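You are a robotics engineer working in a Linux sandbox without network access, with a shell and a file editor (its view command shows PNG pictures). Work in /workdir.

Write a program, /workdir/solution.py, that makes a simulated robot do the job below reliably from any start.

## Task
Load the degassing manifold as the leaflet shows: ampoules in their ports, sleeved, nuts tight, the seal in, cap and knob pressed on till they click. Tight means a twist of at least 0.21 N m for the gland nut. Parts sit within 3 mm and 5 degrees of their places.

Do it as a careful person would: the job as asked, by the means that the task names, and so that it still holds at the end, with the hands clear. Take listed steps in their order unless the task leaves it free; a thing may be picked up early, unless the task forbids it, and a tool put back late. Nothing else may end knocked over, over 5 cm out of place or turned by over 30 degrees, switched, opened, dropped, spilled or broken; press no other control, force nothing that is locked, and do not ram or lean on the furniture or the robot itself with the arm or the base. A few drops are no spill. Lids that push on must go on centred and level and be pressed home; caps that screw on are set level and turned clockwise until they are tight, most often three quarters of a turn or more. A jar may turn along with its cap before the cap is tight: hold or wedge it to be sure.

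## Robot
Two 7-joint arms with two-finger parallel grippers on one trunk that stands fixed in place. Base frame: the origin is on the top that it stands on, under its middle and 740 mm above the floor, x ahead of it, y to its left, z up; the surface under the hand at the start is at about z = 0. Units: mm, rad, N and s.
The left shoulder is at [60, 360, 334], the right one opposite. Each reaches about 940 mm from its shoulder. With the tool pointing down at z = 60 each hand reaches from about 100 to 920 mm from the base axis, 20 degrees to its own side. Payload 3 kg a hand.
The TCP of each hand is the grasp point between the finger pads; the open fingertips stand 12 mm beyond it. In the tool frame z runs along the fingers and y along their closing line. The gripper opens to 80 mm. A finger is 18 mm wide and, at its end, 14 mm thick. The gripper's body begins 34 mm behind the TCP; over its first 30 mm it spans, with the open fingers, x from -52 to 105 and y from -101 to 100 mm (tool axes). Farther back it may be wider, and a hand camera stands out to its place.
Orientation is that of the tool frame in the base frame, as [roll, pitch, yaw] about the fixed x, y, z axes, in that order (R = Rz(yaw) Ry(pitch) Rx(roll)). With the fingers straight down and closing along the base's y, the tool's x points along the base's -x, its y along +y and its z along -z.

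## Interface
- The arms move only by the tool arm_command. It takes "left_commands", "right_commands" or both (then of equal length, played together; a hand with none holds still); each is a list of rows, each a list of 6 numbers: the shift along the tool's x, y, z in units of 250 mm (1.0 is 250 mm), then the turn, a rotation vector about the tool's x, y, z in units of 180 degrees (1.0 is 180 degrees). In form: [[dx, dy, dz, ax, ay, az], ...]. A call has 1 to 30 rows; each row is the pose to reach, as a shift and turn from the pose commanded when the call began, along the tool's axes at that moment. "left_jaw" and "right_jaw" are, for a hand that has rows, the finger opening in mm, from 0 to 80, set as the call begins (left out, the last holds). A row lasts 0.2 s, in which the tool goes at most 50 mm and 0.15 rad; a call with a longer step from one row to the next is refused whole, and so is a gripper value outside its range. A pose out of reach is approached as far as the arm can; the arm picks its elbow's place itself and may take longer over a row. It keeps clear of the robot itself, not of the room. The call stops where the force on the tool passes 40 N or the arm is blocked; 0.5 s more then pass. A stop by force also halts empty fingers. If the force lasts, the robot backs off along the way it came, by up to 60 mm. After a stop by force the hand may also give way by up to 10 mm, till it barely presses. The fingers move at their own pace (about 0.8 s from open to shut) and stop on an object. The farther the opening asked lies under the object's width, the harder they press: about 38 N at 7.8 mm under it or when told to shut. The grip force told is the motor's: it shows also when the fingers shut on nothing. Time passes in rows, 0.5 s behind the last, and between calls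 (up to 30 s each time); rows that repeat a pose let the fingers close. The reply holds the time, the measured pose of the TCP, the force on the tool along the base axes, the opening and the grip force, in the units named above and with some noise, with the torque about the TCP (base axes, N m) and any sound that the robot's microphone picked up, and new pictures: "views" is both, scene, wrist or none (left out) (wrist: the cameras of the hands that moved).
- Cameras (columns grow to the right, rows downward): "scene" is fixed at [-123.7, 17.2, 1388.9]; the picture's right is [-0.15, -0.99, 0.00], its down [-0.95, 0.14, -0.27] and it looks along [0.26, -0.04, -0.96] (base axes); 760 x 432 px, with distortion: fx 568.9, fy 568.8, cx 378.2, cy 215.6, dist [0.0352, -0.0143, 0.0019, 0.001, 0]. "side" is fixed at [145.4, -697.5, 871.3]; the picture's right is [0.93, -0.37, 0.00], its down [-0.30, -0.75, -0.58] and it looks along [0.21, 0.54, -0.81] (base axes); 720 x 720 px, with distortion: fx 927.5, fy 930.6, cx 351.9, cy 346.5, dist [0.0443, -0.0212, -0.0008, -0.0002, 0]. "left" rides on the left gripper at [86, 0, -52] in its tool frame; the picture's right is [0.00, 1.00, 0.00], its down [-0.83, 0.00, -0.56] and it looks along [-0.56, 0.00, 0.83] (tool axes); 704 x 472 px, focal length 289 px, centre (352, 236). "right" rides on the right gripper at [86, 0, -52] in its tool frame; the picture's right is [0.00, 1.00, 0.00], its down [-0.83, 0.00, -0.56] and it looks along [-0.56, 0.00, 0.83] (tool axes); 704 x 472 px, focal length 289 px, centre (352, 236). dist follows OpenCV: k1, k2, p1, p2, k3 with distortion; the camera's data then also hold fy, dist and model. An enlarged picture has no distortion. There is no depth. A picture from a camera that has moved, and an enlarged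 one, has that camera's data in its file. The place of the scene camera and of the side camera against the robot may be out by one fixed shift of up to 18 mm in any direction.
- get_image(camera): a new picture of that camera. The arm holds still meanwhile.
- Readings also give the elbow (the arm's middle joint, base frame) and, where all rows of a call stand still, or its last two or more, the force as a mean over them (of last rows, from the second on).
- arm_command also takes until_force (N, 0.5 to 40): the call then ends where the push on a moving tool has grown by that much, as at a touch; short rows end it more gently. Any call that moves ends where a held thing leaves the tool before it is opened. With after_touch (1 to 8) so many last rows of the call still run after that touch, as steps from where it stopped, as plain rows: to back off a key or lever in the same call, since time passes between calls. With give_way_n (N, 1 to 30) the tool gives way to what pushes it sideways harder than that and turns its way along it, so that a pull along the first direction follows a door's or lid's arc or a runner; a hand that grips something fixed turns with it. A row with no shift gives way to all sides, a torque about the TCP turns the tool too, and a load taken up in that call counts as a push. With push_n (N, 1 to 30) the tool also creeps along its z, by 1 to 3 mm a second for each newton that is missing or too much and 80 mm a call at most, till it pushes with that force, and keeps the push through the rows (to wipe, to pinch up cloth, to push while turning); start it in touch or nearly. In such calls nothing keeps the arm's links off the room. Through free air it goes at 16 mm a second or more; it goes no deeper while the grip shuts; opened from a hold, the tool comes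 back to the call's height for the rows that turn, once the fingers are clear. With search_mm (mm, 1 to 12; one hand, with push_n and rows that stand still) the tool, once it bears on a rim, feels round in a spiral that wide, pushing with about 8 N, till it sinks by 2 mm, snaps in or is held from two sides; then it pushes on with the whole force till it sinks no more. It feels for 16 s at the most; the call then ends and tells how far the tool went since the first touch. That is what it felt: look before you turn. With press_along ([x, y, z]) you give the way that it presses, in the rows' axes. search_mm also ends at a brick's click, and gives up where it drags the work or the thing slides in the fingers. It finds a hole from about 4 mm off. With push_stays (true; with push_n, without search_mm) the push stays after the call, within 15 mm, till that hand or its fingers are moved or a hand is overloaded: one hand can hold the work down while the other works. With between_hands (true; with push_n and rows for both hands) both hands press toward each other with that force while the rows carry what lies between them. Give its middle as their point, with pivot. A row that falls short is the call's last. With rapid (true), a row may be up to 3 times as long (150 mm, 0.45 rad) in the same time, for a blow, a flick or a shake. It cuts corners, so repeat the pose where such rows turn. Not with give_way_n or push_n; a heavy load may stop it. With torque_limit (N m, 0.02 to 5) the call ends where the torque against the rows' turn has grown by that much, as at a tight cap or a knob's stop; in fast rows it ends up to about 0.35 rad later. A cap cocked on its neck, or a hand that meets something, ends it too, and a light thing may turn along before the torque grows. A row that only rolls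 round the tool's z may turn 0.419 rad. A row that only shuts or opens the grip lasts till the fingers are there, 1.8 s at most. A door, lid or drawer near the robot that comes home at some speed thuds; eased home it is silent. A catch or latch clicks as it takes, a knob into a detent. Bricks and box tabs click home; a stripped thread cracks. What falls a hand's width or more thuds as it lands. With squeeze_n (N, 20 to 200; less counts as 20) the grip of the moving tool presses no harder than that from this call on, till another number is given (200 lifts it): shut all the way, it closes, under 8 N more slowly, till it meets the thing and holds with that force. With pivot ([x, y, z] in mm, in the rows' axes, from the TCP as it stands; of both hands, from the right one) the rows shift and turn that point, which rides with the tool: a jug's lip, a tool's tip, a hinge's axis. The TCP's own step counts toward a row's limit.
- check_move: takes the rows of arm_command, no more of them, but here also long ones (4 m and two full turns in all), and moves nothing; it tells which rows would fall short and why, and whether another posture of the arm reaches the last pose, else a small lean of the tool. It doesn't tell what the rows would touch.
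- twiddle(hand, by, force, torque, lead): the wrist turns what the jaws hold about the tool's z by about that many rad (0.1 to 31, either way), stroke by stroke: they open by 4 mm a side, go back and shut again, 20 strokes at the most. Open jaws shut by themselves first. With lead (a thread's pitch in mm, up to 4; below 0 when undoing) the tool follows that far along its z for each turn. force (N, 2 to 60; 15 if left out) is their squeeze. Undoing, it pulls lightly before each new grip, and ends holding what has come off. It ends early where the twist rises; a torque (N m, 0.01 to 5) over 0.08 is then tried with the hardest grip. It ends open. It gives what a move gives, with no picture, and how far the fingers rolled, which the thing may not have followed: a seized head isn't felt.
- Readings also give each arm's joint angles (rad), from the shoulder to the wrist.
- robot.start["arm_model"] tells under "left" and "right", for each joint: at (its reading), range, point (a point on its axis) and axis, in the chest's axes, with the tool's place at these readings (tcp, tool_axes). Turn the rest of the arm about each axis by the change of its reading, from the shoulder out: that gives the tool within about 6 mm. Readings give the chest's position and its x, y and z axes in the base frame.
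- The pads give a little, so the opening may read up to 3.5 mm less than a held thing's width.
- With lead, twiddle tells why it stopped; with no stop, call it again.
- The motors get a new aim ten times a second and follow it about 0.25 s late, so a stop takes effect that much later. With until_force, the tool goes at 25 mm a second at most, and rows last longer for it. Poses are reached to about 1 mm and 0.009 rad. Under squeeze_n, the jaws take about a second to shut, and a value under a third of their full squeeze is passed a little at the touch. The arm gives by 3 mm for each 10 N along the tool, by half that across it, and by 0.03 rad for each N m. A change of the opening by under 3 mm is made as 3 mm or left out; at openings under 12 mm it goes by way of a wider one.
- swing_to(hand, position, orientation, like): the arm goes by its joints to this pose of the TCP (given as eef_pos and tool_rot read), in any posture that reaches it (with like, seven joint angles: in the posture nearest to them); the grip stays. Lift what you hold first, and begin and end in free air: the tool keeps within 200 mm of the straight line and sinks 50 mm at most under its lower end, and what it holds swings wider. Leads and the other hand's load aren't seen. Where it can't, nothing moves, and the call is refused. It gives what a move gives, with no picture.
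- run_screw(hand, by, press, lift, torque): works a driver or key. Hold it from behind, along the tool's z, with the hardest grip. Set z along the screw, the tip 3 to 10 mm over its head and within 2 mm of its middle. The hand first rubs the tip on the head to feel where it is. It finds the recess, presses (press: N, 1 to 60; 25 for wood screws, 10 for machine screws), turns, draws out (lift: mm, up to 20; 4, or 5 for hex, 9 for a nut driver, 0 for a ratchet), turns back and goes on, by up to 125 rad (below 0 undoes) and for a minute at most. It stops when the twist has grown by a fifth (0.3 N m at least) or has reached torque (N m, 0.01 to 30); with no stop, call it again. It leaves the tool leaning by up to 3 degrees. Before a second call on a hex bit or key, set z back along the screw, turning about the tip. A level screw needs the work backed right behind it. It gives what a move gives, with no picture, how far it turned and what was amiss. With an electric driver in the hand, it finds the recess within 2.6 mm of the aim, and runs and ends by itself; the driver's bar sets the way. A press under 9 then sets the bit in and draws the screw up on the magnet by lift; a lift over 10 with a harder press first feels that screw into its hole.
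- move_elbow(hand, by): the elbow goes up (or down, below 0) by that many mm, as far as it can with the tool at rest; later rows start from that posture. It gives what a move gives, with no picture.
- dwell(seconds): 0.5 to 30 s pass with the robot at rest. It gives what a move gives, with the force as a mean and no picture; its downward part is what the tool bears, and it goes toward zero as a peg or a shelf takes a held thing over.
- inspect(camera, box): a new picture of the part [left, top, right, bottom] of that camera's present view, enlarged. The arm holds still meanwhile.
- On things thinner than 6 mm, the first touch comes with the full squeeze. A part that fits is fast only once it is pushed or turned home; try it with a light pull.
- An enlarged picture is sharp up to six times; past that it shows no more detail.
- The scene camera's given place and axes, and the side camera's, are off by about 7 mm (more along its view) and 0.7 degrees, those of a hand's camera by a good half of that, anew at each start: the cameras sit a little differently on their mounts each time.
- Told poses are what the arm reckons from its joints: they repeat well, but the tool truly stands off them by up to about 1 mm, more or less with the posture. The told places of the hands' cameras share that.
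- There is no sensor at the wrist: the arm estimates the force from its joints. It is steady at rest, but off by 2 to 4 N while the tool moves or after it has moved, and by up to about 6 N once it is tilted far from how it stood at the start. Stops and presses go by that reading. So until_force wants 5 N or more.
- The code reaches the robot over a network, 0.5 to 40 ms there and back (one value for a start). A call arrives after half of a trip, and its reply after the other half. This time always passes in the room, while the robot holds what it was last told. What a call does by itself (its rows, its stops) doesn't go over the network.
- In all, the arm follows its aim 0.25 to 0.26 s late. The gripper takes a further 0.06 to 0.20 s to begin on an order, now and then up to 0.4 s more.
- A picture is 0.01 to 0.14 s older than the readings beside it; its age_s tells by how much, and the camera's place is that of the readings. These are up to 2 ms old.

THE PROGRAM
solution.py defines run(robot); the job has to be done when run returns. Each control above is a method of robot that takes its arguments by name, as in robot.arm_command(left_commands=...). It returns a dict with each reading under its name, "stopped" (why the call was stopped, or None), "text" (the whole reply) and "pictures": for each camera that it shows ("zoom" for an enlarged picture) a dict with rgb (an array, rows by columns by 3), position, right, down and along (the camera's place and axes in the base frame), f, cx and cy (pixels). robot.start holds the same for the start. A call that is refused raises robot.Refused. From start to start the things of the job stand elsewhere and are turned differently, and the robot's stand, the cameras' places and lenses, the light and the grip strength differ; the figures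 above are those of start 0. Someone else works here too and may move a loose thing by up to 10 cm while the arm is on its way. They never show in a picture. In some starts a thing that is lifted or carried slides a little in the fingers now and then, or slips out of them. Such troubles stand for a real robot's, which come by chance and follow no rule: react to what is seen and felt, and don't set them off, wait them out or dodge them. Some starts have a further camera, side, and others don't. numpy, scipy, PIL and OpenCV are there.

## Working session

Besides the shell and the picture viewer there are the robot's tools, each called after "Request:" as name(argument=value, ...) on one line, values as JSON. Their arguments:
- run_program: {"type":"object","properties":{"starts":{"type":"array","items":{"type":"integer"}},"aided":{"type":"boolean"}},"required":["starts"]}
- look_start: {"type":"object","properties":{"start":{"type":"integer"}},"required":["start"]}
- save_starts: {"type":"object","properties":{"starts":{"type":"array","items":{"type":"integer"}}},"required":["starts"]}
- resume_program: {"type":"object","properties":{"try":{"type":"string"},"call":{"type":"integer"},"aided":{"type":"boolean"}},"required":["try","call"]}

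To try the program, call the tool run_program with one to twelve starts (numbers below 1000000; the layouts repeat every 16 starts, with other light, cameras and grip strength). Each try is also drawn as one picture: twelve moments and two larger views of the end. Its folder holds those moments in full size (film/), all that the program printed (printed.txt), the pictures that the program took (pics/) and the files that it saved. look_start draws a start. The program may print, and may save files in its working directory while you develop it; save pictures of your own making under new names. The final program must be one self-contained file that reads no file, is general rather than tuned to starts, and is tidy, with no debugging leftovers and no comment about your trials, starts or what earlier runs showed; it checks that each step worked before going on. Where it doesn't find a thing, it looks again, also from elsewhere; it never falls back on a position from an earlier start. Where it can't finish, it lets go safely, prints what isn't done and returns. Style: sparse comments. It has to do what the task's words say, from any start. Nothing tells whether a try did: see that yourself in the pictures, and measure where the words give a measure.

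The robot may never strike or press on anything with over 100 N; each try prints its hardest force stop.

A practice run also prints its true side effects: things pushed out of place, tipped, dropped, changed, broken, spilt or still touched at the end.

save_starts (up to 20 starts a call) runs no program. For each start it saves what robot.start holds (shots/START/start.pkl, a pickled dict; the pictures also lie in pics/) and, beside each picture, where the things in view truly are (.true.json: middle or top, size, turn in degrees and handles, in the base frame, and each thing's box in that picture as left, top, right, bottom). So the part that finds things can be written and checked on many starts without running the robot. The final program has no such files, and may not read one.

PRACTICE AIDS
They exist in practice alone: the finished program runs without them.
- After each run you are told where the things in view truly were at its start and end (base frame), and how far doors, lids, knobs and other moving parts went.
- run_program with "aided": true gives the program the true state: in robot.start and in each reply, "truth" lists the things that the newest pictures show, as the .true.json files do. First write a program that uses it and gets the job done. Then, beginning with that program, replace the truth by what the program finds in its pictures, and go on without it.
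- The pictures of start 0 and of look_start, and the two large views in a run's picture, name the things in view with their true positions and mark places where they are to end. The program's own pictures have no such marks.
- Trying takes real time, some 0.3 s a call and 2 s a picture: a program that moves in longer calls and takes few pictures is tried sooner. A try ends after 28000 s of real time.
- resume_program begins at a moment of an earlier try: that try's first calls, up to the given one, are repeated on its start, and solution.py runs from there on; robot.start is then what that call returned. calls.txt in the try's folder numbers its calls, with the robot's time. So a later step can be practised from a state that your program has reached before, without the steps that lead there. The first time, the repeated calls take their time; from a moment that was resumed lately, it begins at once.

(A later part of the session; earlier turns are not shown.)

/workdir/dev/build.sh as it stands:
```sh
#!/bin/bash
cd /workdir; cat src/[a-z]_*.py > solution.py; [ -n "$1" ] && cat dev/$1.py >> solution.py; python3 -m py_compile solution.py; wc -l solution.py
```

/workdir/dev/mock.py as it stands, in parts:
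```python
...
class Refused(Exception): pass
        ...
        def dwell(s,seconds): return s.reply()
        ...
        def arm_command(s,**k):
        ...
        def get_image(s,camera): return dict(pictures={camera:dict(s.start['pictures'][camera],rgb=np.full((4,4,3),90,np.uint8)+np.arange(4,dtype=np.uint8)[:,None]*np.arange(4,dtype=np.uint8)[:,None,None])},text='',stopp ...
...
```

Request:
resume_program(try="020_start35", call=312)

```text
start 35: the program ran to its end; ended at 415 s after 2 calls; force stops 1, the hardest at 40 N; side effects: none; picture: runs/021_start35/film.png
truly, at the start (base frame, mm): green banded ampoule middle [456.0, -21.0, 32.0], turned -90.0 degrees; seal sleeve middle [253.0, 252.0, 6.0], turned 124.0 degrees; red banded ampoule middle [456.0, 63.0, 32.0], turned -90.0 degrees; seal sleeve middle [523.0, 264.0, 6.0], turned -138.0 degrees; yellow banded ampoule middle [456.0, -63.0, 32.0], turned -90.0 degrees; seal sleeve middle [171.0, -35.0, 6.0], turned 100.0 degrees; blue banded ampoule middle [456.0, 21.0, 32.0], turned -90.0 degrees; seal sleeve middle [234.0, 387.0, 6.0], turned 77.0 degrees; port seal middle [344.0, 289.0, 6.0], turned -172.0 degrees; gland nut middle [191.0, -155.0, 12.0], turned -37.0 degrees; gland nut middle [429.0, -193.0, 12.0], turned 25.0 degrees; gland nut middle [246.0, -322.0, 12.0], turned -71.0 degrees; gland nut middle [455.0, -253.0, 12.0], turned -22.0 degrees; port cap middle [494.0, -110.0, 10.0], turned 153.0 degrees; vent knob middle [348.0, -332.0, 9.0], turned -160.0 degrees; manifold leaflet middle [630.0, 0.0, 133.0], turned -90.0 degrees
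truly, at the end (base frame, mm): green banded ampoule middle [336.0, 93.0, 70.0], turned -91.0 degrees; seal sleeve middle [336.0, 32.0, 60.0], turned 124.0 degrees; red banded ampoule middle [337.0, 32.0, 70.0], turned -105.0 degrees; seal sleeve middle [337.0, -30.0, 60.0], turned -108.0 degrees; yellow banded ampoule middle [336.0, -30.0, 70.0], turned -90.0 degrees; seal sleeve middle [337.0, -92.0, 60.0], turned 115.0 degrees; blue banded ampoule middle [337.0, -93.0, 70.0], turned -120.0 degrees; seal sleeve middle [336.0, 93.0, 60.0], turned 151.0 degrees; port seal middle [344.0, 289.0, 6.0], turned -172.0 degrees; gland nut middle [336.0, 93.0, 58.0], turned -23.0 degrees; gland nut middle [336.0, 31.0, 58.0], turned 80.0 degrees; gland nut middle [247.0, -274.0, 15.0], turned -159.0 degrees; gland nut middle [455.0, -253.0, 12.0], turned -22.0 degrees; port cap middle [494.0, -110.0, 10.0], turned 153.0 degrees; vent knob middle [348.0, -332.0, 9.0], turned -160.0 degrees; degassing manifold block middle [336.0, 0.0, 33.0], turned -90.0 degrees
0, -2.3, -1.6]
left_moment: [0.25, 0.3, 0.1]
left_gripper_width: 29.7
left_finger_force: 35.9
left_joint angles: [0.705, 0.23, 0.145, 2.621, -0.103, 0.291, -1.314]
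left_elbow: [168.1, 252.9, 623.1]
right_eef_pos: [370.2, -330.2, 549.6]
right_tool_rot: [3.141, 0.0, -3.14]
right_ft_force: [0.1, 1.1, 0.0]
right_moment: [-0.15, 0.09, 0.1]
right_gripper_width: 30.1
right_finger_force: 0.1
right_joint angles: [0.098, -0.721, -0.002, 2.164, -0.002, 1.7, 0.096]
right_elbow: [-86.0, -374.1, 625.8]
left joints allow a turn about the tool's z of: [2.967, -4.189]
chest position: [-0.1, -0.1, 334.1]
chest axes: [[1.0, 0.0, 0.0], [0.0, 1.0, 0.0], [0.0, 0.0, 1.0]]
stopped in row 2 (left hand): the torque grew by the amount asked; the commanded pose is now the measured one
time: 413.8
left_eef_pos: [336.3, 31.3, 72.2]
left_tool_rot: [3.14, 0.003, 0.883]
left_ft_force: [1.1, -1.0, -2.2]
left_mean force: [2.25, -2.32, -3.36]
left_moment: [0.19, 0.03, -0.01]
left_gripper_width: 39.8
left_finger_force: 0.0
left_joint angles: [0.705, 0.23, 0.145, 2.621, -0.103, 0.29, -1.312]
left_elbow: [168.1, 252.9, 623.1]
right_eef_pos: [370.2, -330.2, 549.6]
right_tool_rot: [3.141, 0.0, -3.14]
right_ft_force: [0.1, 0.8, 0.2]
right_mean force: [0.1, 1.05, -0.07]
right_moment: [-0.13, 0.05, 0.1]
right_gripper_width: 30.1
right_finger_force: 0.1
right_joint angles: [0.098, -0.721, -0.002, 2.164, -0.002, 1.7, 0.096]
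right_elbow: [-86.0, -374.1, 625.8]
left joints allow a turn about the tool's z of: [2.967, -4.189]
chest position: [-0.1, -0.1, 334.1]
chest axes: [[1.0, 0.0, 0.0], [0.0, 1.0, 0.0], [0.0, 0.0, 1.0]]
stops so far: 1, the hardest at 40 N
stopped in row 1 (left hand): the force on the tool passed its limit at 40 N (the readings are from after the stop); the commanded pose is now the measured one
time: 415.3
left_eef_pos: [336.2, 31.3, 72.2]
left_tool_rot: [3.14, 0.003, 0.883]
left_ft_force: [1.1, -0.9, -2.2]
left_mean force: [1.15, -0.96, -2.19]
left_moment: [0.19, 0.03, -0.01]
left_gripper_width: 33.8
left_finger_force: 0.1
left_joint angles: [0.705, 0.23, 0.145, 2.621, -0.103, 0.29, -1.314]
left_elbow: [168.1, 252.9, 623.1]
right_eef_pos: [370.2, -330.2, 549.6]
right_tool_rot: [3.141, 0.0, -3.14]
right_ft_force: [0.1, 0.8, 0.2]
right_mean force: [0.03, 0.79, 0.2]
right_moment: [-0.13, 0.05, 0.1]
right_gripper_width: 30.1
right_finger_force: 0.1
right_joint angles: [0.098, -0.721, -0.002, 2.164, -0.002, 1.7, 0.096]
right_elbow: [-86.0, -374.1, 625.8]
chest position: [-0.1, -0.1, 33
```

```bash
cd /workdir && cat > solution.py <<'EOF'
def run(robot):
    def show(tag, r):
        print(tag, r["time"], r["left_eef_pos"], r["left_tool_rot"], r["left_ft_force"], r["left_moment"], r["left_gripper_width"], r["left_finger_force"], r["stopped"])
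    show("dwell", robot.dwell(seconds=0.5))
    robot.get_image(camera="left")
    for w in (33, 36, 39):
        show(w, robot.arm_command(left_commands=[[0]*6], left_jaw=float(w)))
    robot.get_image(camera="left")
EOF
```

```text
(no output)
```

Request:
resume_program(try="020_start35", call=312)

```text
start 35: the program ran to its end; ended at 418 s after 6 calls; force stops 0; side effects: none; picture: runs/022_start35/film.png
truly, at the start (base frame, mm): green banded ampoule middle [456.0, -21.0, 32.0], turned -90.0 degrees; seal sleeve middle [253.0, 252.0, 6.0], turned 124.0 degrees; red banded ampoule middle [456.0, 63.0, 32.0], turned -90.0 degrees; seal sleeve middle [523.0, 264.0, 6.0], turned -138.0 degrees; yellow banded ampoule middle [456.0, -63.0, 32.0], turned -90.0 degrees; seal sleeve middle [171.0, -35.0, 6.0], turned 100.0 degrees; blue banded ampoule middle [456.0, 21.0, 32.0], turned -90.0 degrees; seal sleeve middle [234.0, 387.0, 6.0], turned 77.0 degrees; port seal middle [344.0, 289.0, 6.0], turned -172.0 degrees; gland nut middle [191.0, -155.0, 12.0], turned -37.0 degrees; gland nut middle [429.0, -193.0, 12.0], turned 25.0 degrees; gland nut middle [246.0, -322.0, 12.0], turned -71.0 degrees; gland nut middle [455.0, -253.0, 12.0], turned -22.0 degrees; port cap middle [494.0, -110.0, 10.0], turned 153.0 degrees; vent knob middle [348.0, -332.0, 9.0], turned -160.0 degrees; manifold leaflet middle [630.0, 0.0, 133.0], turned -90.0 degrees
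truly, at the end (base frame, mm): green banded ampoule middle [336.0, 93.0, 70.0], turned -91.0 degrees; seal sleeve middle [336.0, 32.0, 60.0], turned 124.0 degrees; red banded ampoule middle [337.0, 32.0, 70.0], turned -105.0 degrees; seal sleeve middle [336.0, -30.0, 60.0], turned -108.0 degrees; yellow banded ampoule middle [336.0, -30.0, 70.0], turned -90.0 degrees; seal sleeve middle [337.0, -92.0, 60.0], turned 115.0 degrees; blue banded ampoule middle [337.0, -93.0, 70.0], turned -120.0 degrees; seal sleeve middle [336.0, 93.0, 60.0], turned 151.0 degrees; port seal middle [344.0, 289.0, 6.0], turned -172.0 degrees; gland nut middle [336.0, 93.0, 58.0], turned -23.0 degrees; gland nut middle [336.0, 31.0, 58.0], turned 81.0 degrees; gland nut middle [247.0, -274.0, 15.0], turned -159.0 degrees; gland nut middle [455.0, -253.0, 12.0], turned -22.0 degrees; port cap middle [494.0, -110.0, 10.0], turned 153.0 degrees; vent knob middle [348.0, -332.0, 9.0], turned -160.0 degrees; degassing manifold block middle [336.0, 0.0, 33.0], turned -90.0 degrees
dwell 414.0 [336.2, 31.3, 72.2] [3.142, 0.003, 0.883] [1.7, -1.6, -0.9] [0.25, 0.36, 0.1] 29.5 35.9 None
33 415.2 [336.3, 31.3, 72.2] [3.142, 0.003, 0.883] [1.0, -1.6, -1.5] [0.17, 0.09, 0.18] 32.5 0.1 None
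36 416.4 [336.2, 31.3, 72.2] [3.142, 0.003, 0.883] [1.1, -1.5, -1.6] [0.17, 0.1, 0.17] 35.5 0.1 None
39 417.6 [336.2, 31.3, 72.1] [3.142, 0.003, 0.883] [1.0, -1.6, -1.5] [0.17, 0.09, 0.17] 38.5 0.1 None
```

```bash
cd /workdir && cat > solution.py <<'EOF'
def run(robot):
    def show(tag, r):
        print(tag, r["time"], r["left_eef_pos"], r["left_tool_rot"], r["left_ft_force"], r["left_moment"], r["left_gripper_width"], r["left_finger_force"], r["stopped"])
    show("settle", robot.arm_command(left_commands=[[0]*6]))
    show(40, robot.arm_command(left_commands=[[0]*6], left_jaw=40.0))
EOF
```

```text
(no output)
```

Request:
resume_program(try="020_start35", call=312)

```text
start 35: the program ran to its end; ended at 415 s after 2 calls; force stops 0; side effects: none; picture: runs/023_start35/film.png
truly, at the start (base frame, mm): green banded ampoule middle [456.0, -21.0, 32.0], turned -90.0 degrees; seal sleeve middle [253.0, 252.0, 6.0], turned 124.0 degrees; red banded ampoule middle [456.0, 63.0, 32.0], turned -90.0 degrees; seal sleeve middle [523.0, 264.0, 6.0], turned -138.0 degrees; yellow banded ampoule middle [456.0, -63.0, 32.0], turned -90.0 degrees; seal sleeve middle [171.0, -35.0, 6.0], turned 100.0 degrees; blue banded ampoule middle [456.0, 21.0, 32.0], turned -90.0 degrees; seal sleeve middle [234.0, 387.0, 6.0], turned 77.0 degrees; port seal middle [344.0, 289.0, 6.0], turned -172.0 degrees; gland nut middle [191.0, -155.0, 12.0], turned -37.0 degrees; gland nut middle [429.0, -193.0, 12.0], turned 25.0 degrees; gland nut middle [246.0, -322.0, 12.0], turned -71.0 degrees; gland nut middle [455.0, -253.0, 12.0], turned -22.0 degrees; port cap middle [494.0, -110.0, 10.0], turned 153.0 degrees; vent knob middle [348.0, -332.0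, 9.0], turned -160.0 degrees; manifold leaflet middle [630.0, 0.0, 133.0], turned -90.0 degrees
truly, at the end (base frame, mm): green banded ampoule middle [336.0, 93.0, 70.0], turned -91.0 degrees; seal sleeve middle [336.0, 32.0, 60.0], turned 124.0 degrees; red banded ampoule middle [337.0, 32.0, 70.0], turned -105.0 degrees; seal sleeve middle [336.0, -30.0, 60.0], turned -108.0 degrees; yellow banded ampoule middle [336.0, -30.0, 70.0], turned -90.0 degrees; seal sleeve middle [337.0, -92.0, 60.0], turned 115.0 degrees; blue banded ampoule middle [337.0, -93.0, 70.0], turned -120.0 degrees; seal sleeve middle [336.0, 93.0, 60.0], turned 151.0 degrees; port seal middle [344.0, 289.0, 6.0], turned -172.0 degrees; gland nut middle [336.0, 93.0, 58.0], turned -23.0 degrees; gland nut middle [336.0, 31.0, 58.0], turned 80.0 degrees; gland nut middle [247.0, -274.0, 15.0], turned -159.0 degrees; gland nut middle [455.0, -253.0, 12.0], turned -22.0 degrees; port cap middle [494.0, -110.0, 10.0], turned 153.0 degrees; vent knob middle [348.0, -332.0, 9.0], turned -160.0 degrees; degassing manifold block middle [336.0, 0.0, 33.0], turned -90.0 degrees
settle 413.7 [336.2, 31.3, 72.2] [3.142, 0.003, 0.883] [2.4, -2.1, -1.7] [0.3, 0.31, 0.11] 29.5 35.9 None
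40 414.6 [336.2, 31.3, 72.1] [3.142, 0.003, 0.883] [1.2, -2.0, -1.3] [0.18, 0.09, 0.14] 39.6 0.1 None
```

```bash
cd /workdir && bash dev/build.sh log && diff -q solution.py /tmp/solution_log_v2.py
```

```text
1593 solution.py
```

Request:
run_program(starts=[36,39,40,41,42,43,44,45,46,47])

```text
start 36: the program ran to its end; ended at 731 s after 538 calls; force stops 0; side effects: none; picture: runs/024_start36/film.png
truly, at the start (base frame, mm): green banded ampoule middle [456.0, -21.0, 32.0], turned -90.0 degrees; seal sleeve middle [205.0, -4.0, 6.0], turned -144.0 degrees; red banded ampoule middle [456.0, 63.0, 32.0], turned -90.0 degrees; seal sleeve middle [449.0, 374.0, 6.0], turned -94.0 degrees; yellow banded ampoule middle [456.0, -63.0, 32.0], turned -90.0 degrees; seal sleeve middle [370.0, 381.0, 6.0], turned -37.0 degrees; blue banded ampoule middle [456.0, 21.0, 32.0], turned -90.0 degrees; seal sleeve middle [256.0, 311.0, 6.0], turned 21.0 degrees; port seal middle [289.0, 387.0, 6.0], turned 9.0 degrees; gland nut middle [421.0, -278.0, 12.0], turned 176.0 degrees; gland nut middle [496.0, -90.0, 12.0], turned 94.0 degrees; gland nut middle [284.0, -298.0, 12.0], turned -179.0 degrees; gland nut middle [303.0, -429.0, 12.0], turned -165.0 degrees; port cap middle [150.0, 85.0, 10.0], turned 163.0 degrees; vent knob middle [213.0, -303.0, 9.0], turned 145.0 degrees; manifold leaflet middle [630.0, 0.0, 133.0], turned -90.0 degrees
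truly, at the end (base frame, mm): green banded ampoule middle [336.0, 93.0, 70.0], turned -120.0 degrees; seal sleeve middle [337.0, 31.0, 60.0], turned -114.0 degrees; red banded ampoule middle [336.0, 31.0, 70.0], turned -120.0 degrees; seal sleeve middle [336.0, -31.0, 60.0], turned -169.0 degrees; yellow banded ampoule middle [336.0, -31.0, 70.0], turned -120.0 degrees; seal sleeve middle [336.0, 93.0, 60.0], turned 173.0 degrees; blue banded ampoule middle [336.0, -93.0, 70.0], turned -120.0 degrees; seal sleeve middle [336.0, -93.0, 60.0], turned 11.0 degrees; port seal middle [336.0, 156.0, 60.0], turned -6.0 degrees; gland nut middle [336.0, 31.0, 58.0], turned -179.0 degrees; gland nut middle [336.0, 93.0, 58.0], turned 152.0 degrees; gland nut middle [336.0, -93.0, 58.0], turned 136.0 degrees; gland nut middle [336.0, -31.0, 58.0], turned -141.0 degrees; port cap middle [336.0, 155.0, 59.0], turned 133.0 degrees; vent knob middle [336.0, -155.0, 63.0], turned -170.0 degrees

start 39: the program ran to its end; ended at 902 s after 638 calls; force stops 0; side effects: none; picture: runs/024_start39/film.png
truly, at the start (base frame, mm): green banded ampoule middle [456.0, -221.0, 32.0], turned -90.0 degrees; seal sleeve middle [474.0, 115.0, 6.0], turned 21.0 degrees; red banded ampoule middle [456.0, -137.0, 32.0], turned -90.0 degrees; seal sleeve middle [177.0, 104.0, 6.0], turned 142.0 degrees; yellow banded ampoule middle [456.0, -263.0, 32.0], turned -90.0 degrees; seal sleeve middle [549.0, 48.0, 6.0], turned 2.0 degrees; blue banded ampoule middle [456.0, -179.0, 32.0], turned -90.0 degrees; seal sleeve middle [137.0, -134.0, 6.0], turned -122.0 degrees; port seal middle [364.0, 100.0, 6.0], turned 20.0 degrees; gland nut middle [453.0, -361.0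, 12.0], turned 151.0 degrees; gland nut middle [154.0, -484.0, 12.0], turned 31.0 degrees; gland nut middle [309.0, -475.0, 12.0], turned -77.0 degrees; gland nut middle [208.0, -254.0, 12.0], turned 103.0 degrees; port cap middle [203.0, -79.0, 10.0], turned 162.0 degrees; vent knob middle [287.0, -540.0, 9.0], turned -168.0 degrees; manifold leaflet middle [626.0, -253.0, 133.0], turned -90.0 degrees
truly, at the end (base frame, mm): green banded ampoule middle [337.0, -107.0, 70.0], turned -60.0 degrees; seal sleeve middle [336.0, -169.0, 60.0], turned -24.0 degrees; red banded ampoule middle [336.0, -169.0, 70.0], turned -90.0 degrees; seal sleeve middle [337.0, -293.0, 60.0], turned 82.0 degrees; yellow banded ampoule middle [336.0, -231.0, 70.0], turned -75.0 degrees; seal sleeve middle [337.0, -107.0, 60.0], turned -46.0 degrees; blue banded ampoule middle [336.0, -293.0, 70.0], turned -90.0 degrees; seal sleeve middle [336.0, -231.0, 60.0], turned -108.0 degrees; port seal middle [336.0, -46.0, 60.0], turned 19.0 degrees; gland nut middle [336.0, -231.0, 58.0], turned 170.0 degrees; gland nut middle [336.0, -293.0, 58.0], turned -42.0 degrees; gland nut middle [336.0, -169.0, 58.0], turned -53.0 degrees; gland nut middle [336.0, -107.0, 58.0], turned 104.0 degrees; port cap middle [336.0, -45.0, 59.0], turned -151.0 degrees; vent knob middle [336.0, -355.0, 63.0], turned -101.0 degrees

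start 40: the program ran to its end; ended at 777 s after 563 calls; force stops 3, the hardest at 40 N; side effects: none; picture: runs/024_start40/film.png
truly, at the start (base frame, mm): green banded ampoule middle [456.0, -21.0, 32.0], turned -90.0 degrees; seal sleeve middle [421.0, 92.0, 6.0], turned -155.0 degrees; red banded ampoule middle [456.0, 63.0, 32.0], turned -90.0 degrees; seal sleeve middle [154.0, 239.0, 6.0], turned 47.0 degrees; yellow banded ampoule middle [456.0, -63.0, 32.0], turned -90.0 degrees; seal sleeve middle [330.0, 325.0, 6.0], turned 149.0 degrees; blue banded ampoule middle [456.0, 21.0, 32.0], turned -90.0 degrees; seal sleeve middle [286.0, 387.0, 6.0], turned -23.0 degrees; port seal middle [171.0, 377.0, 6.0], turned -176.0 degrees; gland nut middle [492.0, -220.0, 12.0], turned -156.0 degrees; gland nut middle [181.0, -134.0, 12.0], turned -88.0 degrees; gland nut middle [168.0, -38.0, 12.0], turned -65.0 degrees; gland nut middle [307.0, -343.0, 12.0], turned 178.0 degrees; port cap middle [210.0, 93.0, 10.0], turned -147.0 degrees; vent knob middle [459.0, -300.0, 9.0], turned 172.0 degrees; manifold leaflet middle [613.0, 84.0, 133.0], turned -94.0 degrees
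truly, at the end (base frame, mm): green banded ampoule middle [336.0, 93.0, 70.0], turned -60.0 degrees; seal sleeve middle [336.0, 31.0, 60.0], turned 174.0 degrees; red banded ampoule middle [336.0, 31.0, 70.0], turned -60.0 degrees; seal sleeve middle [336.0, -31.0, 60.0], turned 18.0 degrees; yellow banded ampoule middle [336.0, -31.0, 70.0], turned -60.0 degrees; seal sleeve middle [336.0, 93.0, 60.0], turned 134.0 degrees; blue banded ampoule middle [336.0, -92.0, 70.0], turned -60.0 degrees; seal sleeve middle [336.0, -93.0, 60.0], turned -23.0 degrees; port seal middle [336.0, 155.0, 60.0], turned 9.0 degrees; gland nut middle [336.0, 93.0, 58.0], turned -129.0 degrees; gland nut middle [336.0, 31.0, 58.0], turned -65.0 degrees; gland nut middle [336.0, -93.0, 58.0], turned -54.0 degrees; gland nut middle [336.0, -31.0, 58.0], turned -165.0 degrees; port cap middle [335.0, 155.0, 59.0], turned -162.0 degrees; vent knob middle [336.0, -155.0, 63.0], turned 173.0 degrees

start 41: the program ran to its end; ended at 809 s after 578 calls; force stops 0; side effects: none; picture: runs/024_start41/film.png
truly, at the start (base frame, mm): green banded ampoule middle [406.0, 229.0, 32.0], turned -90.0 degrees; seal sleeve middle [403.0, 409.0, 6.0], turned 139.0 degrees; red banded ampoule middle [406.0, 313.0, 32.0], turned -90.0 degrees; seal sleeve middle [392.0, 503.0, 6.0], turned 101.0 degrees; yellow banded ampoule middle [406.0, 187.0, 32.0], turned -90.0 degrees; seal sleeve middle [274.0, 518.0, 6.0], turned -146.0 degrees; blue banded ampoule middle [406.0, 271.0, 32.0], turned -90.0 degrees; seal sleeve middle [471.0, 558.0, 6.0], turned 30.0 degrees; port seal middle [259.0, 596.0, 6.0], turned 83.0 degrees; gland nut middle [242.0, -36.0, 12.0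], turned 6.0 degrees; gland nut middle [327.0, -118.0, 12.0], turned 29.0 degrees; gland nut middle [393.0, -20.0, 12.0], turned -163.0 degrees; gland nut middle [149.0, -7.0, 12.0], turned -12.0 degrees; port cap middle [111.0, 246.0, 10.0], turned -121.0 degrees; vent knob middle [418.0, 101.0, 9.0], turned 46.0 degrees; manifold leaflet middle [571.0, 230.0, 133.0], turned -93.0 degrees
truly, at the end (base frame, mm): green banded ampoule middle [287.0, 343.0, 70.0], turned -90.0 degrees; seal sleeve middle [287.0, 218.0, 60.0], turned 18.0 degrees; red banded ampoule middle [287.0, 281.0, 70.0], turned -90.0 degrees; seal sleeve middle [287.0, 157.0, 60.0], turned 48.0 degrees; yellow banded ampoule middle [287.0, 219.0, 70.0], turned -90.0 degrees; seal sleeve middle [287.0, 342.0, 60.0], turned 160.0 degrees; blue banded ampoule middle [287.0, 157.0, 70.0], turned -120.0 degrees; seal sleeve middle [287.0, 281.0, 60.0], turned -30.0 degrees; gland nut middle [286.0, 281.0, 58.0], turned 4.0 degrees; gland nut middle [286.0, 157.0, 58.0], turned 3.0 degrees; gland nut middle [286.0, 343.0, 58.0], turned -131.0 degrees; gland nut middle [286.0, 219.0, 58.0], turned -36.0 degrees; port cap middle [286.0, 405.0, 59.0], turned -112.0 degrees; vent knob middle [286.0, 95.0, 63.0], turned -6.0 degrees

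start 42: the program ran to its end; ended at 415 s after 283 calls; force stops 0; side effects: none; picture: runs/024_start42/film.png
truly, at the start (base frame, mm): green banded ampoule middle [356.0, 179.0, 32.0], turned -90.0 degrees; seal sleeve middle [97.0, 222.0, 6.0], turned 103.0 degrees; red banded ampoule middle [356.0, 263.0, 32.0], turned -90.0 degrees; seal sleeve middle [357.0, 529.0, 6.0], turned 45.0 degrees; yellow banded ampoule middle [356.0, 137.0, 32.0], turned -90.0 degrees; seal sleeve middle [410.0, 415.0, 6.0], turned -24.0 degrees; blue banded ampoule middle [356.0, 221.0, 32.0], turned -90.0 degrees; seal sleeve middle [129.0, 264.0, 6.0], turned -39.0 degrees; port seal middle [153.0, 465.0, 6.0], turned -37.0 degrees; gland nut middle [33.0, -153.0, 12.0], turned -130.0 degrees; gland nut middle [346.0, -84.0, 12.0], turned -67.0 degrees; gland nut middle [186.0, -193.0, 12.0], turned -111.0 degrees; gland nut middle [233.0, -100.0, 12.0], turned 61.0 degrees; port cap middle [419.0, 561.0, 10.0], turned -22.0 degrees; vent knob middle [127.0, 139.0, 9.0], turned -38.0 degrees; manifold leaflet middle [517.0, 115.0, 133.0], turned -94.0 degrees
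truly, at the end (base frame, mm): green banded ampoule middle [236.0, 293.0, 70.0], turned -75.0 degrees; seal sleeve middle [236.0, 293.0, 60.0], turned 13.0 degrees; red banded ampoule middle [236.0, 231.0, 70.0], turned -75.0 degrees; seal sleeve middle [236.0, 231.0, 60.0], turned -15.0 degrees; yellow banded ampoule middle [236.0, 169.0, 70.0], turned -90.0 degrees; seal sleeve middle [410.0, 415.0, 6.0], turned -24.0 degrees; blue banded ampoule middle [236.0, 108.0, 70.0], turned -105.0 degrees; seal sleeve middle [129.0, 264.0, 6.0], turned -39.0 degrees; port seal middle [135.0, -120.0, 6.0], turned -112.0 degrees; gland nut middle [456.0, 640.0, 12.0], turned 34.0 degrees; gland nut middle [346.0, -84.0, 12.0], turned -67.0 degrees; gland nut middle [186.0, -193.0, 12.0], turned -111.0 degrees; gland nut middle [233.0, -100.0, 12.0], turned 61.0 degrees; port cap middle [419.0, 561.0, 10.0], turned -22.0 degrees; vent knob middle [127.0, 139.0, 9.0], turned -38.0 degrees
Not done: white sleeve, white sleeve, brass nut, brass nut, brass nut, brass nut, brown seal, blue cap, orange knob (the sleeve is out of reach)

start 43: the program ran to its end; ended at 619 s after 440 calls; force stops 0; side effects: none; picture: runs/024_start43/film.png
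truly, at the start (base frame, mm): green banded ampoule middle [456.0, -21.0, 32.0], turned -90.0 degrees; seal sleeve middle [149.0, 163.0, 6.0], turned 148.0 degrees; red banded ampoule middle [456.0, 63.0, 32.0], turned -90.0 degrees; seal sleeve middle [250.0, 151.0, 6.0], turned -32.0 degrees; yellow banded ampoule middle [456.0, -63.0, 32.0], turned -90.0 degrees; seal sleeve middle [434.0, 186.0, 6.0], turned 126.0 degrees; blue banded ampoule middle [456.0, 21.0, 32.0], turned -90.0 degrees; seal sleeve middle [290.0, 283.0, 6.0], turned -124.0 degrees; port seal middle [228.0, 68.0, 6.0], turned 76.0 degrees; gland nut middle [322.0, -251.0, 12.0], turned -166.0 degrees; gland nut middle [231.0, -146.0, 12.0], turned -58.0 degrees; gland nut middle [218.0, -227.0, 12.0], turned 111.0 degrees; gland nut middle [425.0, -233.0, 12.0], turned -148.0 degrees; port cap middle [426.0, 370.0, 10.0], turned -168.0 degrees; vent knob middle [397.0, -420.0, 9.0], turned 133.0 degrees; manifold leaflet middle [603.0, -20.0, 133.0], turned -96.0 degrees
truly, at the end (base frame, mm): green banded ampoule middle [336.0, 93.0, 70.0], turned -60.0 degrees; seal sleeve middle [336.0, 93.0, 60.0], turned 147.0 degrees; red banded ampoule middle [336.0, 31.0, 70.0], turned -60.0 degrees; seal sleeve middle [336.0, 31.0, 60.0], turned -62.0 degrees; yellow banded ampoule middle [336.0, -32.0, 70.0], turned -60.0 degrees; seal sleeve middle [336.0, -93.0, 60.0], turned 114.0 degrees; blue banded ampoule middle [336.0, -93.0, 70.0], turned -60.0 degrees; seal sleeve middle [336.0, -32.0, 60.0], turned -125.0 degrees; port seal middle [336.0, 155.0, 60.0], turned 46.0 degrees; gland nut middle [336.0, -31.0, 58.0], turned -141.0 degrees; gland nut middle [336.0, 31.0, 58.0], turned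 -37.0 degrees; gland nut middle [336.0, -93.0, 58.0], turned 67.0 degrees; gland nut middle [336.0, 93.0, 58.0], turned -156.0 degrees; port cap middle [336.0, 155.0, 59.0], turned -169.0 degrees; vent knob middle [336.0, -155.0, 63.0], turned 133.0 degrees

start 44: the program ran to its end; ended at 836 s after 577 calls; force stops 0; side effects: none; picture: runs/024_start44/film.png
truly, at the start (base frame, mm): green banded ampoule middle [456.0, 179.0, 32.0], turned -90.0 degrees; seal sleeve middle [150.0, 242.0, 6.0], turned -133.0 degrees; red banded ampoule middle [456.0, 263.0, 32.0], turned -90.0 degrees; seal sleeve middle [300.0, 540.0, 6.0], turned -31.0 degrees; yellow banded ampoule middle [456.0, 137.0, 32.0], turned -90.0 degrees; seal sleeve middle [177.0, 307.0, 6.0], turned -56.0 degrees; blue banded ampoule middle [456.0, 221.0, 32.0], turned -90.0 degrees; seal sleeve middle [415.0, 493.0, 6.0], turned -49.0 degrees; port seal middle [449.0, 335.0, 6.0], turned 9.0 degrees; gland nut middle [195.0, -224.0, 12.0], turned 154.0 degrees; gland nut middle [466.0, -66.0, 12.0], turned -5.0 degrees; gland nut middle [147.0, 17.0, 12.0], turned -73.0 degrees; gland nut middle [365.0, -53.0, 12.0], turned 113.0 degrees; port cap middle [240.0, 489.0, 10.0], turned -25.0 degrees; vent knob middle [147.0, 132.0, 9.0], turned -9.0 degrees; manifold leaflet middle [605.0, 146.0, 133.0], turned -88.0 degrees
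truly, at the end (base frame, mm): green banded ampoule middle [336.0, 293.0, 70.0], turned -60.0 degrees; red banded ampoule middle [336.0, 231.0, 70.0], turned -60.0 degrees; seal sleeve middle [336.0, 107.0, 60.0], turned -6.0 degrees; yellow banded ampoule middle [335.0, 169.0, 70.0], turned -80.0 degrees; blue banded ampoule middle [336.0, 107.0, 70.0], turned -45.0 degrees; seal sleeve middle [336.0, 169.0, 60.0], turned -98.0 degrees; port seal middle [336.0, 355.0, 60.0], turned -7.0 degrees; gland nut middle [336.0, 107.0, 58.0], turned 173.0 degrees; gland nut middle [336.0, 293.0, 58.0], turned 62.0 degrees; gland nut middle [336.0, 169.0, 58.0], turned -133.0 degrees; gland nut middle [336.0, 231.0, 58.0], turned 137.0 degrees; port cap middle [336.0, 355.0, 59.0], turned 149.0 degrees; vent knob middle [336.0, 45.0, 63.0], turned -55.0 degrees

start 45: the program ran to its end; ended at 254 s after 191 calls; force stops 0; side effects: none; picture: runs/024_start45/film.png
truly, at the start (base frame, mm): green banded ampoule middle [456.0, -21.0, 32.0], turned -90.0 degrees; seal sleeve middle [419.0, 129.0, 6.0], turned -91.0 degrees; red banded ampoule middle [456.0, 63.0, 32.0], turned -90.0 degrees; seal sleeve middle [135.0, 162.0, 6.0], turned -90.0 degrees; yellow banded ampoule middle [456.0, -63.0, 32.0], turned -90.0 degrees; seal sleeve middle [202.0, 149.0, 6.0], turned 40.0 degrees; blue banded ampoule middle [456.0, 21.0, 32.0], turned -90.0 degrees; seal sleeve middle [315.0, 252.0, 6.0], turned -175.0 degrees; port seal middle [474.0, 353.0, 6.0], turned -28.0 degrees; gland nut middle [363.0, -268.0, 12.0], turned 135.0 degrees; gland nut middle [173.0, -91.0, 12.0], turned 75.0 degrees; gland nut middle [444.0, -207.0, 12.0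], turned 177.0 degrees; gland nut middle [143.0, -176.0, 12.0], turned 41.0 degrees; port cap middle [177.0, -21.0, 10.0], turned 81.0 degrees; vent knob middle [222.0, -176.0, 9.0], turned 48.0 degrees; manifold leaflet middle [618.0, 72.0, 133.0], turned -93.0 degrees
truly, at the end (base frame, mm): green banded ampoule middle [336.0, 92.0, 70.0], turned -120.0 degrees; seal sleeve middle [336.0, 92.0, 60.0], turned -121.0 degrees; red banded ampoule middle [337.0, 31.0, 70.0], turned -120.0 degrees; seal sleeve middle [135.0, 162.0, 6.0], turned -90.0 degrees; yellow banded ampoule middle [336.0, -31.0, 70.0], turned -120.0 degrees; seal sleeve middle [337.0, 31.0, 60.0], turned 40.0 degrees; blue banded ampoule middle [336.0, -93.0, 70.0], turned -120.0 degrees; seal sleeve middle [337.0, -31.0, 60.0], turned -174.0 degrees; port seal middle [474.0, 353.0, 6.0], turned -28.0 degrees; gland nut middle [363.0, -268.0, 12.0], turned 135.0 degrees; gland nut middle [173.0, -91.0, 12.0], turned 75.0 degrees; gland nut middle [444.0, -207.0, 12.0], turned 177.0 degrees; gland nut middle [143.0, -176.0, 12.0], turned 41.0 degrees; port cap middle [177.0, -21.0, 10.0], turned 81.0 degrees; vent knob middle [222.0, -176.0, 9.0], turned 48.0 degrees
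Not done: white sleeve, brass nut, brass nut, brass nut, brass nut, brown seal, blue cap, orange knob (the sleeve is out of reach)

start 46: the program ran to its end; ended at 819 s after 590 calls; force stops 0; side effects: none; picture: runs/024_start46/film.png
truly, at the start (base frame, mm): green banded ampoule middle [456.0, -221.0, 32.0], turned -90.0 degrees; seal sleeve middle [399.0, 171.0, 6.0], turned 142.0 degrees; red banded ampoule middle [456.0, -137.0, 32.0], turned -90.0 degrees; seal sleeve middle [227.0, 79.0, 6.0], turned -150.0 degrees; yellow banded ampoule middle [456.0, -263.0, 32.0], turned -90.0 degrees; seal sleeve middle [423.0, -141.0, 6.0], turned 85.0 degrees; blue banded ampoule middle [456.0, -179.0, 32.0], turned -90.0 degrees; seal sleeve middle [499.0, 83.0, 6.0], turned 108.0 degrees; port seal middle [457.0, 36.0, 6.0], turned 146.0 degrees; gland nut middle [231.0, -605.0, 12.0], turned 131.0 degrees; gland nut middle [209.0, -302.0, 12.0], turned -171.0 degrees; gland nut middle [483.0, -376.0, 12.0], turned -23.0 degrees; gland nut middle [254.0, -463.0, 12.0], turned 17.0 degrees; port cap middle [156.0, -24.0, 10.0], turned 44.0 degrees; vent knob middle [390.0, -536.0, 9.0], turned -2.0 degrees; manifold leaflet middle [630.0, -200.0, 133.0], turned -90.0 degrees
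truly, at the end (base frame, mm): green banded ampoule middle [336.0, -107.0, 70.0], turned -75.0 degrees; seal sleeve middle [337.0, -231.0, 60.0], turned 96.0 degrees; red banded ampoule middle [336.0, -169.0, 70.0], turned -90.0 degrees; seal sleeve middle [337.0, -293.0, 60.0], turned -165.0 degrees; yellow banded ampoule middle [336.0, -231.0, 70.0], turned -75.0 degrees; seal sleeve middle [337.0, -169.0, 60.0], turned 130.0 degrees; blue banded ampoule middle [336.0, -293.0, 70.0], turned -90.0 degrees; seal sleeve middle [337.0, -107.0, 60.0], turned 63.0 degrees; port seal middle [336.0, -44.0, 60.0], turned 117.0 degrees; gland nut middle [336.0, -231.0, 58.0], turned -164.0 degrees; gland nut middle [336.0, -107.0, 58.0], turned -142.0 degrees; gland nut middle [336.0, -293.0, 58.0], turned 10.0 degrees; gland nut middle [336.0, -169.0, 58.0], turned -135.0 degrees; port cap middle [336.0, -45.0, 59.0], turned 104.0 degrees; vent knob middle [336.0, -355.0, 63.0], turned 44.0 degrees

start 47: the program ran to its end; ended at 677 s after 490 calls; force stops 0; side effects: none; picture: runs/024_start47/film.png
truly, at the start (base frame, mm): green banded ampoule middle [456.0, 79.0, 32.0], turned -90.0 degrees; seal sleeve middle [411.0, 373.0, 6.0], turned 176.0 degrees; red banded ampoule middle [456.0, 163.0, 32.0], turned -90.0 degrees; seal sleeve middle [425.0, 214.0, 6.0], turned 152.0 degrees; yellow banded ampoule middle [456.0, 37.0, 32.0], turned -90.0 degrees; seal sleeve middle [343.0, 512.0, 6.0], turned -5.0 degrees; blue banded ampoule middle [456.0, 121.0, 32.0], turned -90.0 degrees; seal sleeve middle [262.0, 416.0, 6.0], turned -145.0 degrees; port seal middle [469.0, 392.0, 6.0], turned 161.0 degrees; gland nut middle [366.0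, -180.0, 12.0], turned 95.0 degrees; gland nut middle [213.0, -5.0, 12.0], turned -29.0 degrees; gland nut middle [432.0, -92.0, 12.0], turned 3.0 degrees; gland nut middle [288.0, -251.0, 12.0], turned 137.0 degrees; port cap middle [188.0, 118.0, 10.0], turned -132.0 degrees; vent knob middle [528.0, -225.0, 9.0], turned 166.0 degrees; lab stand middle [616.0, -480.0, 250.0], turned -90.0 degrees
truly, at the end (base frame, mm): green banded ampoule middle [336.0, 194.0, 70.0], turned -90.0 degrees; seal sleeve middle [336.0, 69.0, 60.0], turned 100.0 degrees; red banded ampoule middle [336.0, 132.0, 70.0], turned -105.0 degrees; seal sleeve middle [336.0, 132.0, 60.0], turned 121.0 degrees; yellow banded ampoule middle [336.0, 69.0, 70.0], turned -90.0 degrees; seal sleeve middle [336.0, 7.0, 60.0], turned -95.0 degrees; blue banded ampoule middle [336.0, 7.0, 70.0], turned -120.0 degrees; seal sleeve middle [336.0, 193.0, 60.0], turned -63.0 degrees; port seal middle [336.0, 255.0, 60.0], turned -148.0 degrees; gland nut middle [336.0, 69.0, 58.0], turned 101.0 degrees; gland nut middle [336.0, 131.0, 58.0], turned -73.0 degrees; gland nut middle [336.0, 193.0, 58.0], turned 51.0 degrees; gland nut middle [336.0, 7.0, 58.0], turned 140.0 degrees; port cap middle [336.0, 255.0, 59.0], turned -147.0 degrees; vent knob middle [336.0, -55.0, 63.0], turned -164.0 degrees
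```

```bash
cd /workdir && cat tmp/sum.sh; bash tmp/sum.sh 024 | grep -v "stopped in row" | cut -c1-200 | head -120
```

```text
#!/bin/bash
for d in runs/$1_start*; do echo "== $d $(tail -1 $d/out.txt | cut -c1-100) loads=$(grep -c '== load.* 0 cpu' $d/out.txt) $(grep '== load' $d/out.txt | tail -1 | grep -o 'cpu.*')"; grep -E "MISHAP|thumb|blocked|force|left the| sweep |rack|thud|heard" $d/out.txt | grep -v "snap" | cut -c1-${2:-150}; cat $d/printed.txt | head -3; done
== runs/024_start36 END loads=15 cpu 32.7
267 323.9 MISHAP load 0 the part slipped out of the fingers
533 724.7 thumb -0.20000000000000284 [0.7 1.4 2.4] True
== runs/024_start39 END loads=15 cpu 44.5
572 811.1 thumb 0.5999999999999943 [-4.9 10.5 22.1] False
576 814.6 MISHAP load 0 the knob does not click
582 825.0 thumb 0.5 [-5.3 12.4 21.1] False
586 828.4 MISHAP load 1 the knob does not click
592 838.7 thumb 0.5999999999999943 [-5.2 11.4 20.9] False
596 842.1 MISHAP load 2 the knob does not click
602 852.5 thumb 0.5 [-4.5 11.5 20.3] False
606 855.8 MISHAP load 3 the knob does not click
612 866.2 thumb 0.5 [-5.1 11.3 21.6] False
616 869.6 MISHAP load 4 the knob does not click
622 879.9 thumb 0.5 [-6.  11.4 22.4] False
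626 883.5 MISHAP load 5 the knob does not click
632 893.9 thumb -0.20000000000000284 [-6.1 13.5 21.8] True
== runs/024_start40 END loads=15 cpu 39.7
381 527.2 swing_to ['heard: thud', 'stops so far: 2, the hardest at 40 N', 'stopped (left hand): the held thing left the tool; the commanded pose ']
382 528.7 MISHAP load 0 the part slipped out of the fingers
398 548.6 MISHAP load 1 the part slipped out of the fingers
423 581.6 MISHAP load 2 the nut has been moved
501 698.7 swing_to ['heard: thud', 'stops so far: 2, the hardest at 40 N', 'stopped (left hand): the held thing left the tool; the commanded pose ']
502 700.2 MISHAP load 0 the part slipped out of the fingers
== runs/024_start41 END loads=15 cpu 40.5
21 22.4 MISHAP calibrate 0 there is no place to look from
== runs/024_start42 END loads=7 cpu 70.4
21 22.7 MISHAP calibrate 0 there is no place to look from
144 204.1 MISHAP clear_corners 0 the sleeve is out of reach
144 204.1 MISHAP clear_corners 1 the sleeve is out of reach
144 204.1 MISHAP clear_corners 2 the sleeve is out of reach
144 204.1 MISHAP clear_corners 3 the sleeve is out of reach
144 204.1 MISHAP clear_corners 4 the sleeve is out of reach
144 204.1 MISHAP clear_corners 5 the sleeve is out of reach
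144 204.1 MISHAP clear_corners 6 the sleeve is out of reach
281 389.1 MISHAP load 0 the sleeve is out of reach
281 389.1 MISHAP load 1 the sleeve is out of reach
281 389.1 MISHAP load 2 the sleeve is out of reach
281 389.1 MISHAP load 3 the sleeve is out of reach
281 389.1 MISHAP load 4 the sleeve is out of reach
281 389.1 MISHAP load 5 the sleeve is out of reach
281 389.1 MISHAP load 6 the sleeve is out of reach
281 389.1 MISHAP load 7 the sleeve is out of reach
281 389.1 MISHAP load 8 the sleeve is out of reach
281 389.1 MISHAP load 9 the sleeve is out of reach
281 389.1 MISHAP load 10 the sleeve is out of reach
281 389.1 MISHAP load 11 the sleeve is out of reach
Not done: white sleeve, white sleeve, brass nut, brass nut, brass nut, brass nut, brown seal, blue cap, orange knob (the sleeve is out of reach)
== runs/024_start43 END loads=15 cpu 19.5
== runs/024_start44 END loads=15 cpu 53.6
46 62.2 swing_to ['stopped (left hand): the held thing left the tool; the commanded pose ']
47 63.8 MISHAP clear_corners 0 the part slipped out of the fingers
244 330.7 MISHAP load 0 the sleeve has been moved
253 347.5 MISHAP load 1 the sleeve has been moved
566 821.9 MISHAP load 0 the knob did not go home
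== runs/024_start45 END loads=8 cpu 44.2
55 61.1 MISHAP clear_corners 0 the sleeve is out of reach
55 61.1 MISHAP clear_corners 1 the sleeve is out of reach
55 61.1 MISHAP clear_corners 2 the sleeve is out of reach
55 61.1 MISHAP clear_corners 3 the sleeve is out of reach
55 61.1 MISHAP clear_corners 4 the sleeve is out of reach
55 61.1 MISHAP clear_corners 5 the sleeve is out of reach
55 61.1 MISHAP clear_corners 6 the sleeve is out of reach
190 233.2 MISHAP load 0 the sleeve is out of reach
190 233.2 MISHAP load 1 the sleeve is out of reach
190 233.2 MISHAP load 2 the sleeve is out of reach
190 233.2 MISHAP load 3 the sleeve is out of reach
190 233.2 MISHAP load 4 the sleeve is out of reach
190 233.2 MISHAP load 5 the sleeve is out of reach
190 233.2 MISHAP load 6 the sleeve is out of reach
190 233.2 MISHAP load 7 the sleeve is out of reach
190 233.2 MISHAP load 8 the sleeve is out of reach
190 233.2 MISHAP load 9 the sleeve is out of reach
190 233.2 MISHAP load 10 the sleeve is out of reach
190 233.2 MISHAP load 11 the sleeve is out of reach
Not done: white sleeve, brass nut, brass nut, brass nut, brass nut, brown seal, blue cap, orange knob (the sleeve is out of reach)
== runs/024_start46 END loads=15 cpu 41.7
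584 810.6 thumb 0.09999999999999432 [-3.7 10.1 22. ] True
== runs/024_start47 END loads=15 cpu 26.0
479 662.9 MISHAP load 0 the knob did not go home
```

```bash
cd /workdir && head -75 runs/024_start45/out.txt | cut -c1-1400 | grep -v "swing True"; echo; grep -v "swing True" runs/024_start40/out.txt | grep -B3 -A1 "passed its limit" | cut -c1-250
```

```text
34 40.0 survey [336.46   0.08  -0.  ] [455.43  -1.51  -0.01] [522.77  74.01  -0.05] [array([-3.92,  1.68, -1.7 ,  0.  ,  0.  ,  0.  ]), array([ 1.33, -3.14, -5.76, -0.  ,  0.  ,  0.  ])] [<brass nut [ 143.1 -177.2    0. ] [0. 0. 1.]>, <brass nut [174.1 -91.5   0. ] [0. 0. 1.]>, <orange knob [ 222.1 -177.2    0. ] [0. 0. 1.]>, <brass nut [ 363.3 -268.1    0. ] [0. 0. 1.]>, <yellow ampoule [456.4 -63.7   0. ] [0. 0. 1.]>, <green ampoule [456.2 -21.8   0. ] [0. 0. 1.]>, <blue ampoule [456.   20.1   0. ] [0. 0. 1.]>, <brass nut [ 444.6 -207.8    0. ] [0. 0. 1.]>, <blue cap [175.2 -21.7   0. ] [0. 0. 1.]>, <red ampoule [455.9  62.3   0. ] [0. 0. 1.]>, <white sleeve [202.  149.3   0. ] [0. 0. 1.]>, <brown seal [474.4 352.3   0. ] [0. 0. 1.]>, <white sleeve [315.1 251.1   0. ] [0. 0. 1.]>, <white sleeve [418.1 127.7   0. ] [0. 0. 1.]>] missing [('sleeve', 'white')]
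34 40.0 gaze [336.46   0.08   0.  ] 280 [('sleeve', 'white')]
37 45.7   fallen [] missing [('sleeve', 'white')]
37 45.7 gaze [346.46   0.08   0.  ] 280 [('sleeve', 'white')]
40 47.9   fallen [] missing [('sleeve', 'white')]
40 47.9 gaze [406.46   0.08   0.  ] 280 [('sleeve', 'white')]
43 50.0   fallen [] missing [('sleeve', 'white')]
43 50.0 gaze [301.46  60.7    0.  ] 280 [('sleeve', 'white')]
46 52.5   fallen [] missing [('sleeve', 'white')]
46 52.5 gaze [301.46 -60.54   0.  ] 280 [('sleeve', 'white')]
49 54.9   fallen [] missing [('sleeve', 'white')]
49 54.9 gaze [176.46   0.08   0.  ] 280 [('sleeve', 'white')]
52 57.6   fallen [] missing [('sleeve', 'white')]
52 57.6 gaze [516.46   0.08   0.  ] 280 [('sleeve', 'white')]
55 61.1   fallen [] missing []
55 61.1 MISHAP clear_corners 0 the sleeve is out of reach
55 61.1 MISHAP clear_corners 1 the sleeve is out of reach
55 61.1 MISHAP clear_corners 2 the sleeve is out of reach
55 61.1 MISHAP clear_corners 3 the sleeve is out of reach
55 61.1 MISHAP clear_corners 4 the sleeve is out of reach
55 61.1 MISHAP clear_corners 5 the sleeve is out of reach
55 61.1 MISHAP clear_corners 6 the sleeve is out of reach
55 61.1 == load ampoule green 93 0 cpu 21.1
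58 78.6 approach <green ampoule [456.2 -21.8   0. ] [0. 0. 1.]> <green ampoule [456.3 -20.9   0. ] [0. 0. 1.]> <left cost 2.5 at [456. -21. 100.] z [ 0.  0. -1.] y [0.71 0.71 0.  ] open 28.0>
63 85.5 picked <green ampoule [-0.  -0.  44.7] [-0.  0. -1.]> 11.2
67 89.2 aim <green ampoule [ 0.4  0.  44.6] [-0.  0. -1.]> [-0.42 -0.73 -0.33] [-0.43  0.31  0.34]
70 93.8 seated [ 0.07  0.11 38.34] [ 0.3  1.  -2.3] False
73 95.8 verify 0.9412910276598548
73 95.8 == load ampoule red 31 0 cpu 21.8
76 98.4 approach <red ampoule [455.9  62.3   0. ] [0. 0. 1.]> <red ampoule [456.6  62.7   0. ] [0. 0. 1.]> <left cost 1.3 at [457.  63. 100.] z [ 0.  0. -1.] y [0.71 0.71 0.  ] open 28.0>
81 105.5 picked <red ampoule [ 0.1  0.  44.8] [ 0. -0. -1.]> 11.2
86 109.6 aim <red ampoule [ 0.5  0.  44.7] [ 0. -0. -1.]> [-0.42 -0.47 -0.39] [-0.02 -0.12 -0.09]
89 114.2 seated [ 0.48 -0.42 38.11] [-0.5  0.8 -0.3] False
92 116.3 verify 0.9439149887557106
92 116.3 == load ampoule yellow -31 0 cpu 22.8
95 119.2 approach <yellow ampoule [456.4 -63.7   0. ] [0. 0. 1.]> <yellow ampoule [456.6 -63.    0. ] [0. 0. 1.]> <left cost 1.2 at [457. -63. 100.] z [ 0.  0. -1.] y [0.5  0.87 0.  ] open 28.0>
100 126.2 picked <yellow ampoule [ 0.2  0.  45.3] [-0. -0. -1.]> 11.5
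105 130.4 aim <yellow ampoule [ 0.4 -0.1 45.2] [-0. -0. -1.]> [ 0.04 -0.36 -0.23] [-0.45 -0.37  0.23]
108 134.7 seated [-0.35 -0.17 38.13] [1.3 1.5 0.1] False
111 136.8 verify 0.9359181943854202
111 136.8 == load ampoule blue -93 0 cpu 23.7
114 139.2 approach <blue ampoule [456.   20.1   0. ] [0. 0. 1.]> <blue ampoule [456.5  20.9   0. ] [0. 0. 1.]> <left cost 1.0 at [457.  21. 100.] z [ 0.  0. -1.] y [0.71 0.71 0.  ] open 28.0>
119 146.2 picked <blue ampoule [-0.2 -0.  44.9] [ 0.  0. -1.]> 11.2
124 150.4 aim <blue ampoule [ 0.3 -0.1 44.8] [ 0.  0. -1.]> [-0.34  0.14 -0.52] [0.14 0.38 0.41]
127 155.0 seated [ 0.44 -0.72 38.41] [0.4 0.8 0.2] False
130 157.1 verify 0.9421324179058612
130 157.1 == load sleeve white 93 0 cpu 24.7

277 366.7 approach <brass nut [ 180.6 -133.4    0. ] [0. 0. 1.]> <brass nut [ 181.4 -133.9    0. ] [0. 0. 1.]> <left cost 1.5 at [ 181. -134.   75.] z [ 0.  0. -1.] y [ 0.87 -0.5   0.  ] open 46.0>
282 373.6 picked <brass nut [ 0.1  0.  19.8] [ 0. -0. -1.]> 29.7
287 378.1 aim <brass nut [-0.   0.1 19.8] [ 0. -0. -1.]> [-0.1  -0.56 -0.36] [0.16 0.47 0.2 ]
290 384.0 arm_command ['stops so far: 1, the hardest at 40 N', 'stopped in row 5 (left hand): the force on the tool passed its limit a']
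290 384.0 seated [-0.34  0.27 51.2 ] [ 0.2 -0.3 -0.1] False
--
313 431.2 arm_command ['stops so far: 1, the hardest at 40 N']
314 432.1 arm_command ['stops so far: 1, the hardest at 40 N']
315 432.8 arm_command ['stops so far: 1, the hardest at 40 N']
316 435.2 arm_command ['stops so far: 2, the hardest at 40 N', 'stopped in row 8 (left hand): the force on the tool passed its limit a']
316 435.2 stroke 4.1 1 [ 0.9 -0.5 -0.8] [335.7  31.   71.1]
--
517 717.5 arm_command ['stops so far: 2, the hardest at 40 N']
517 717.5 aim <brown seal [ 0.1 -0.  16.7] [ 0.  0. -1.]> [-1.13 -0.45 -0.26] [-0.02  0.46 -0.29]
518 719.2 arm_command ['stops so far: 2, the hardest at 40 N']
519 720.4 arm_command ['stops so far: 3, the hardest at 40 N', 'stopped in row 4 (left hand): the force on the tool passed its limit a']
519 720.4 seated [ 0.68 -0.14 54.21] [ 2.4 -0.5 -1.3] False
```

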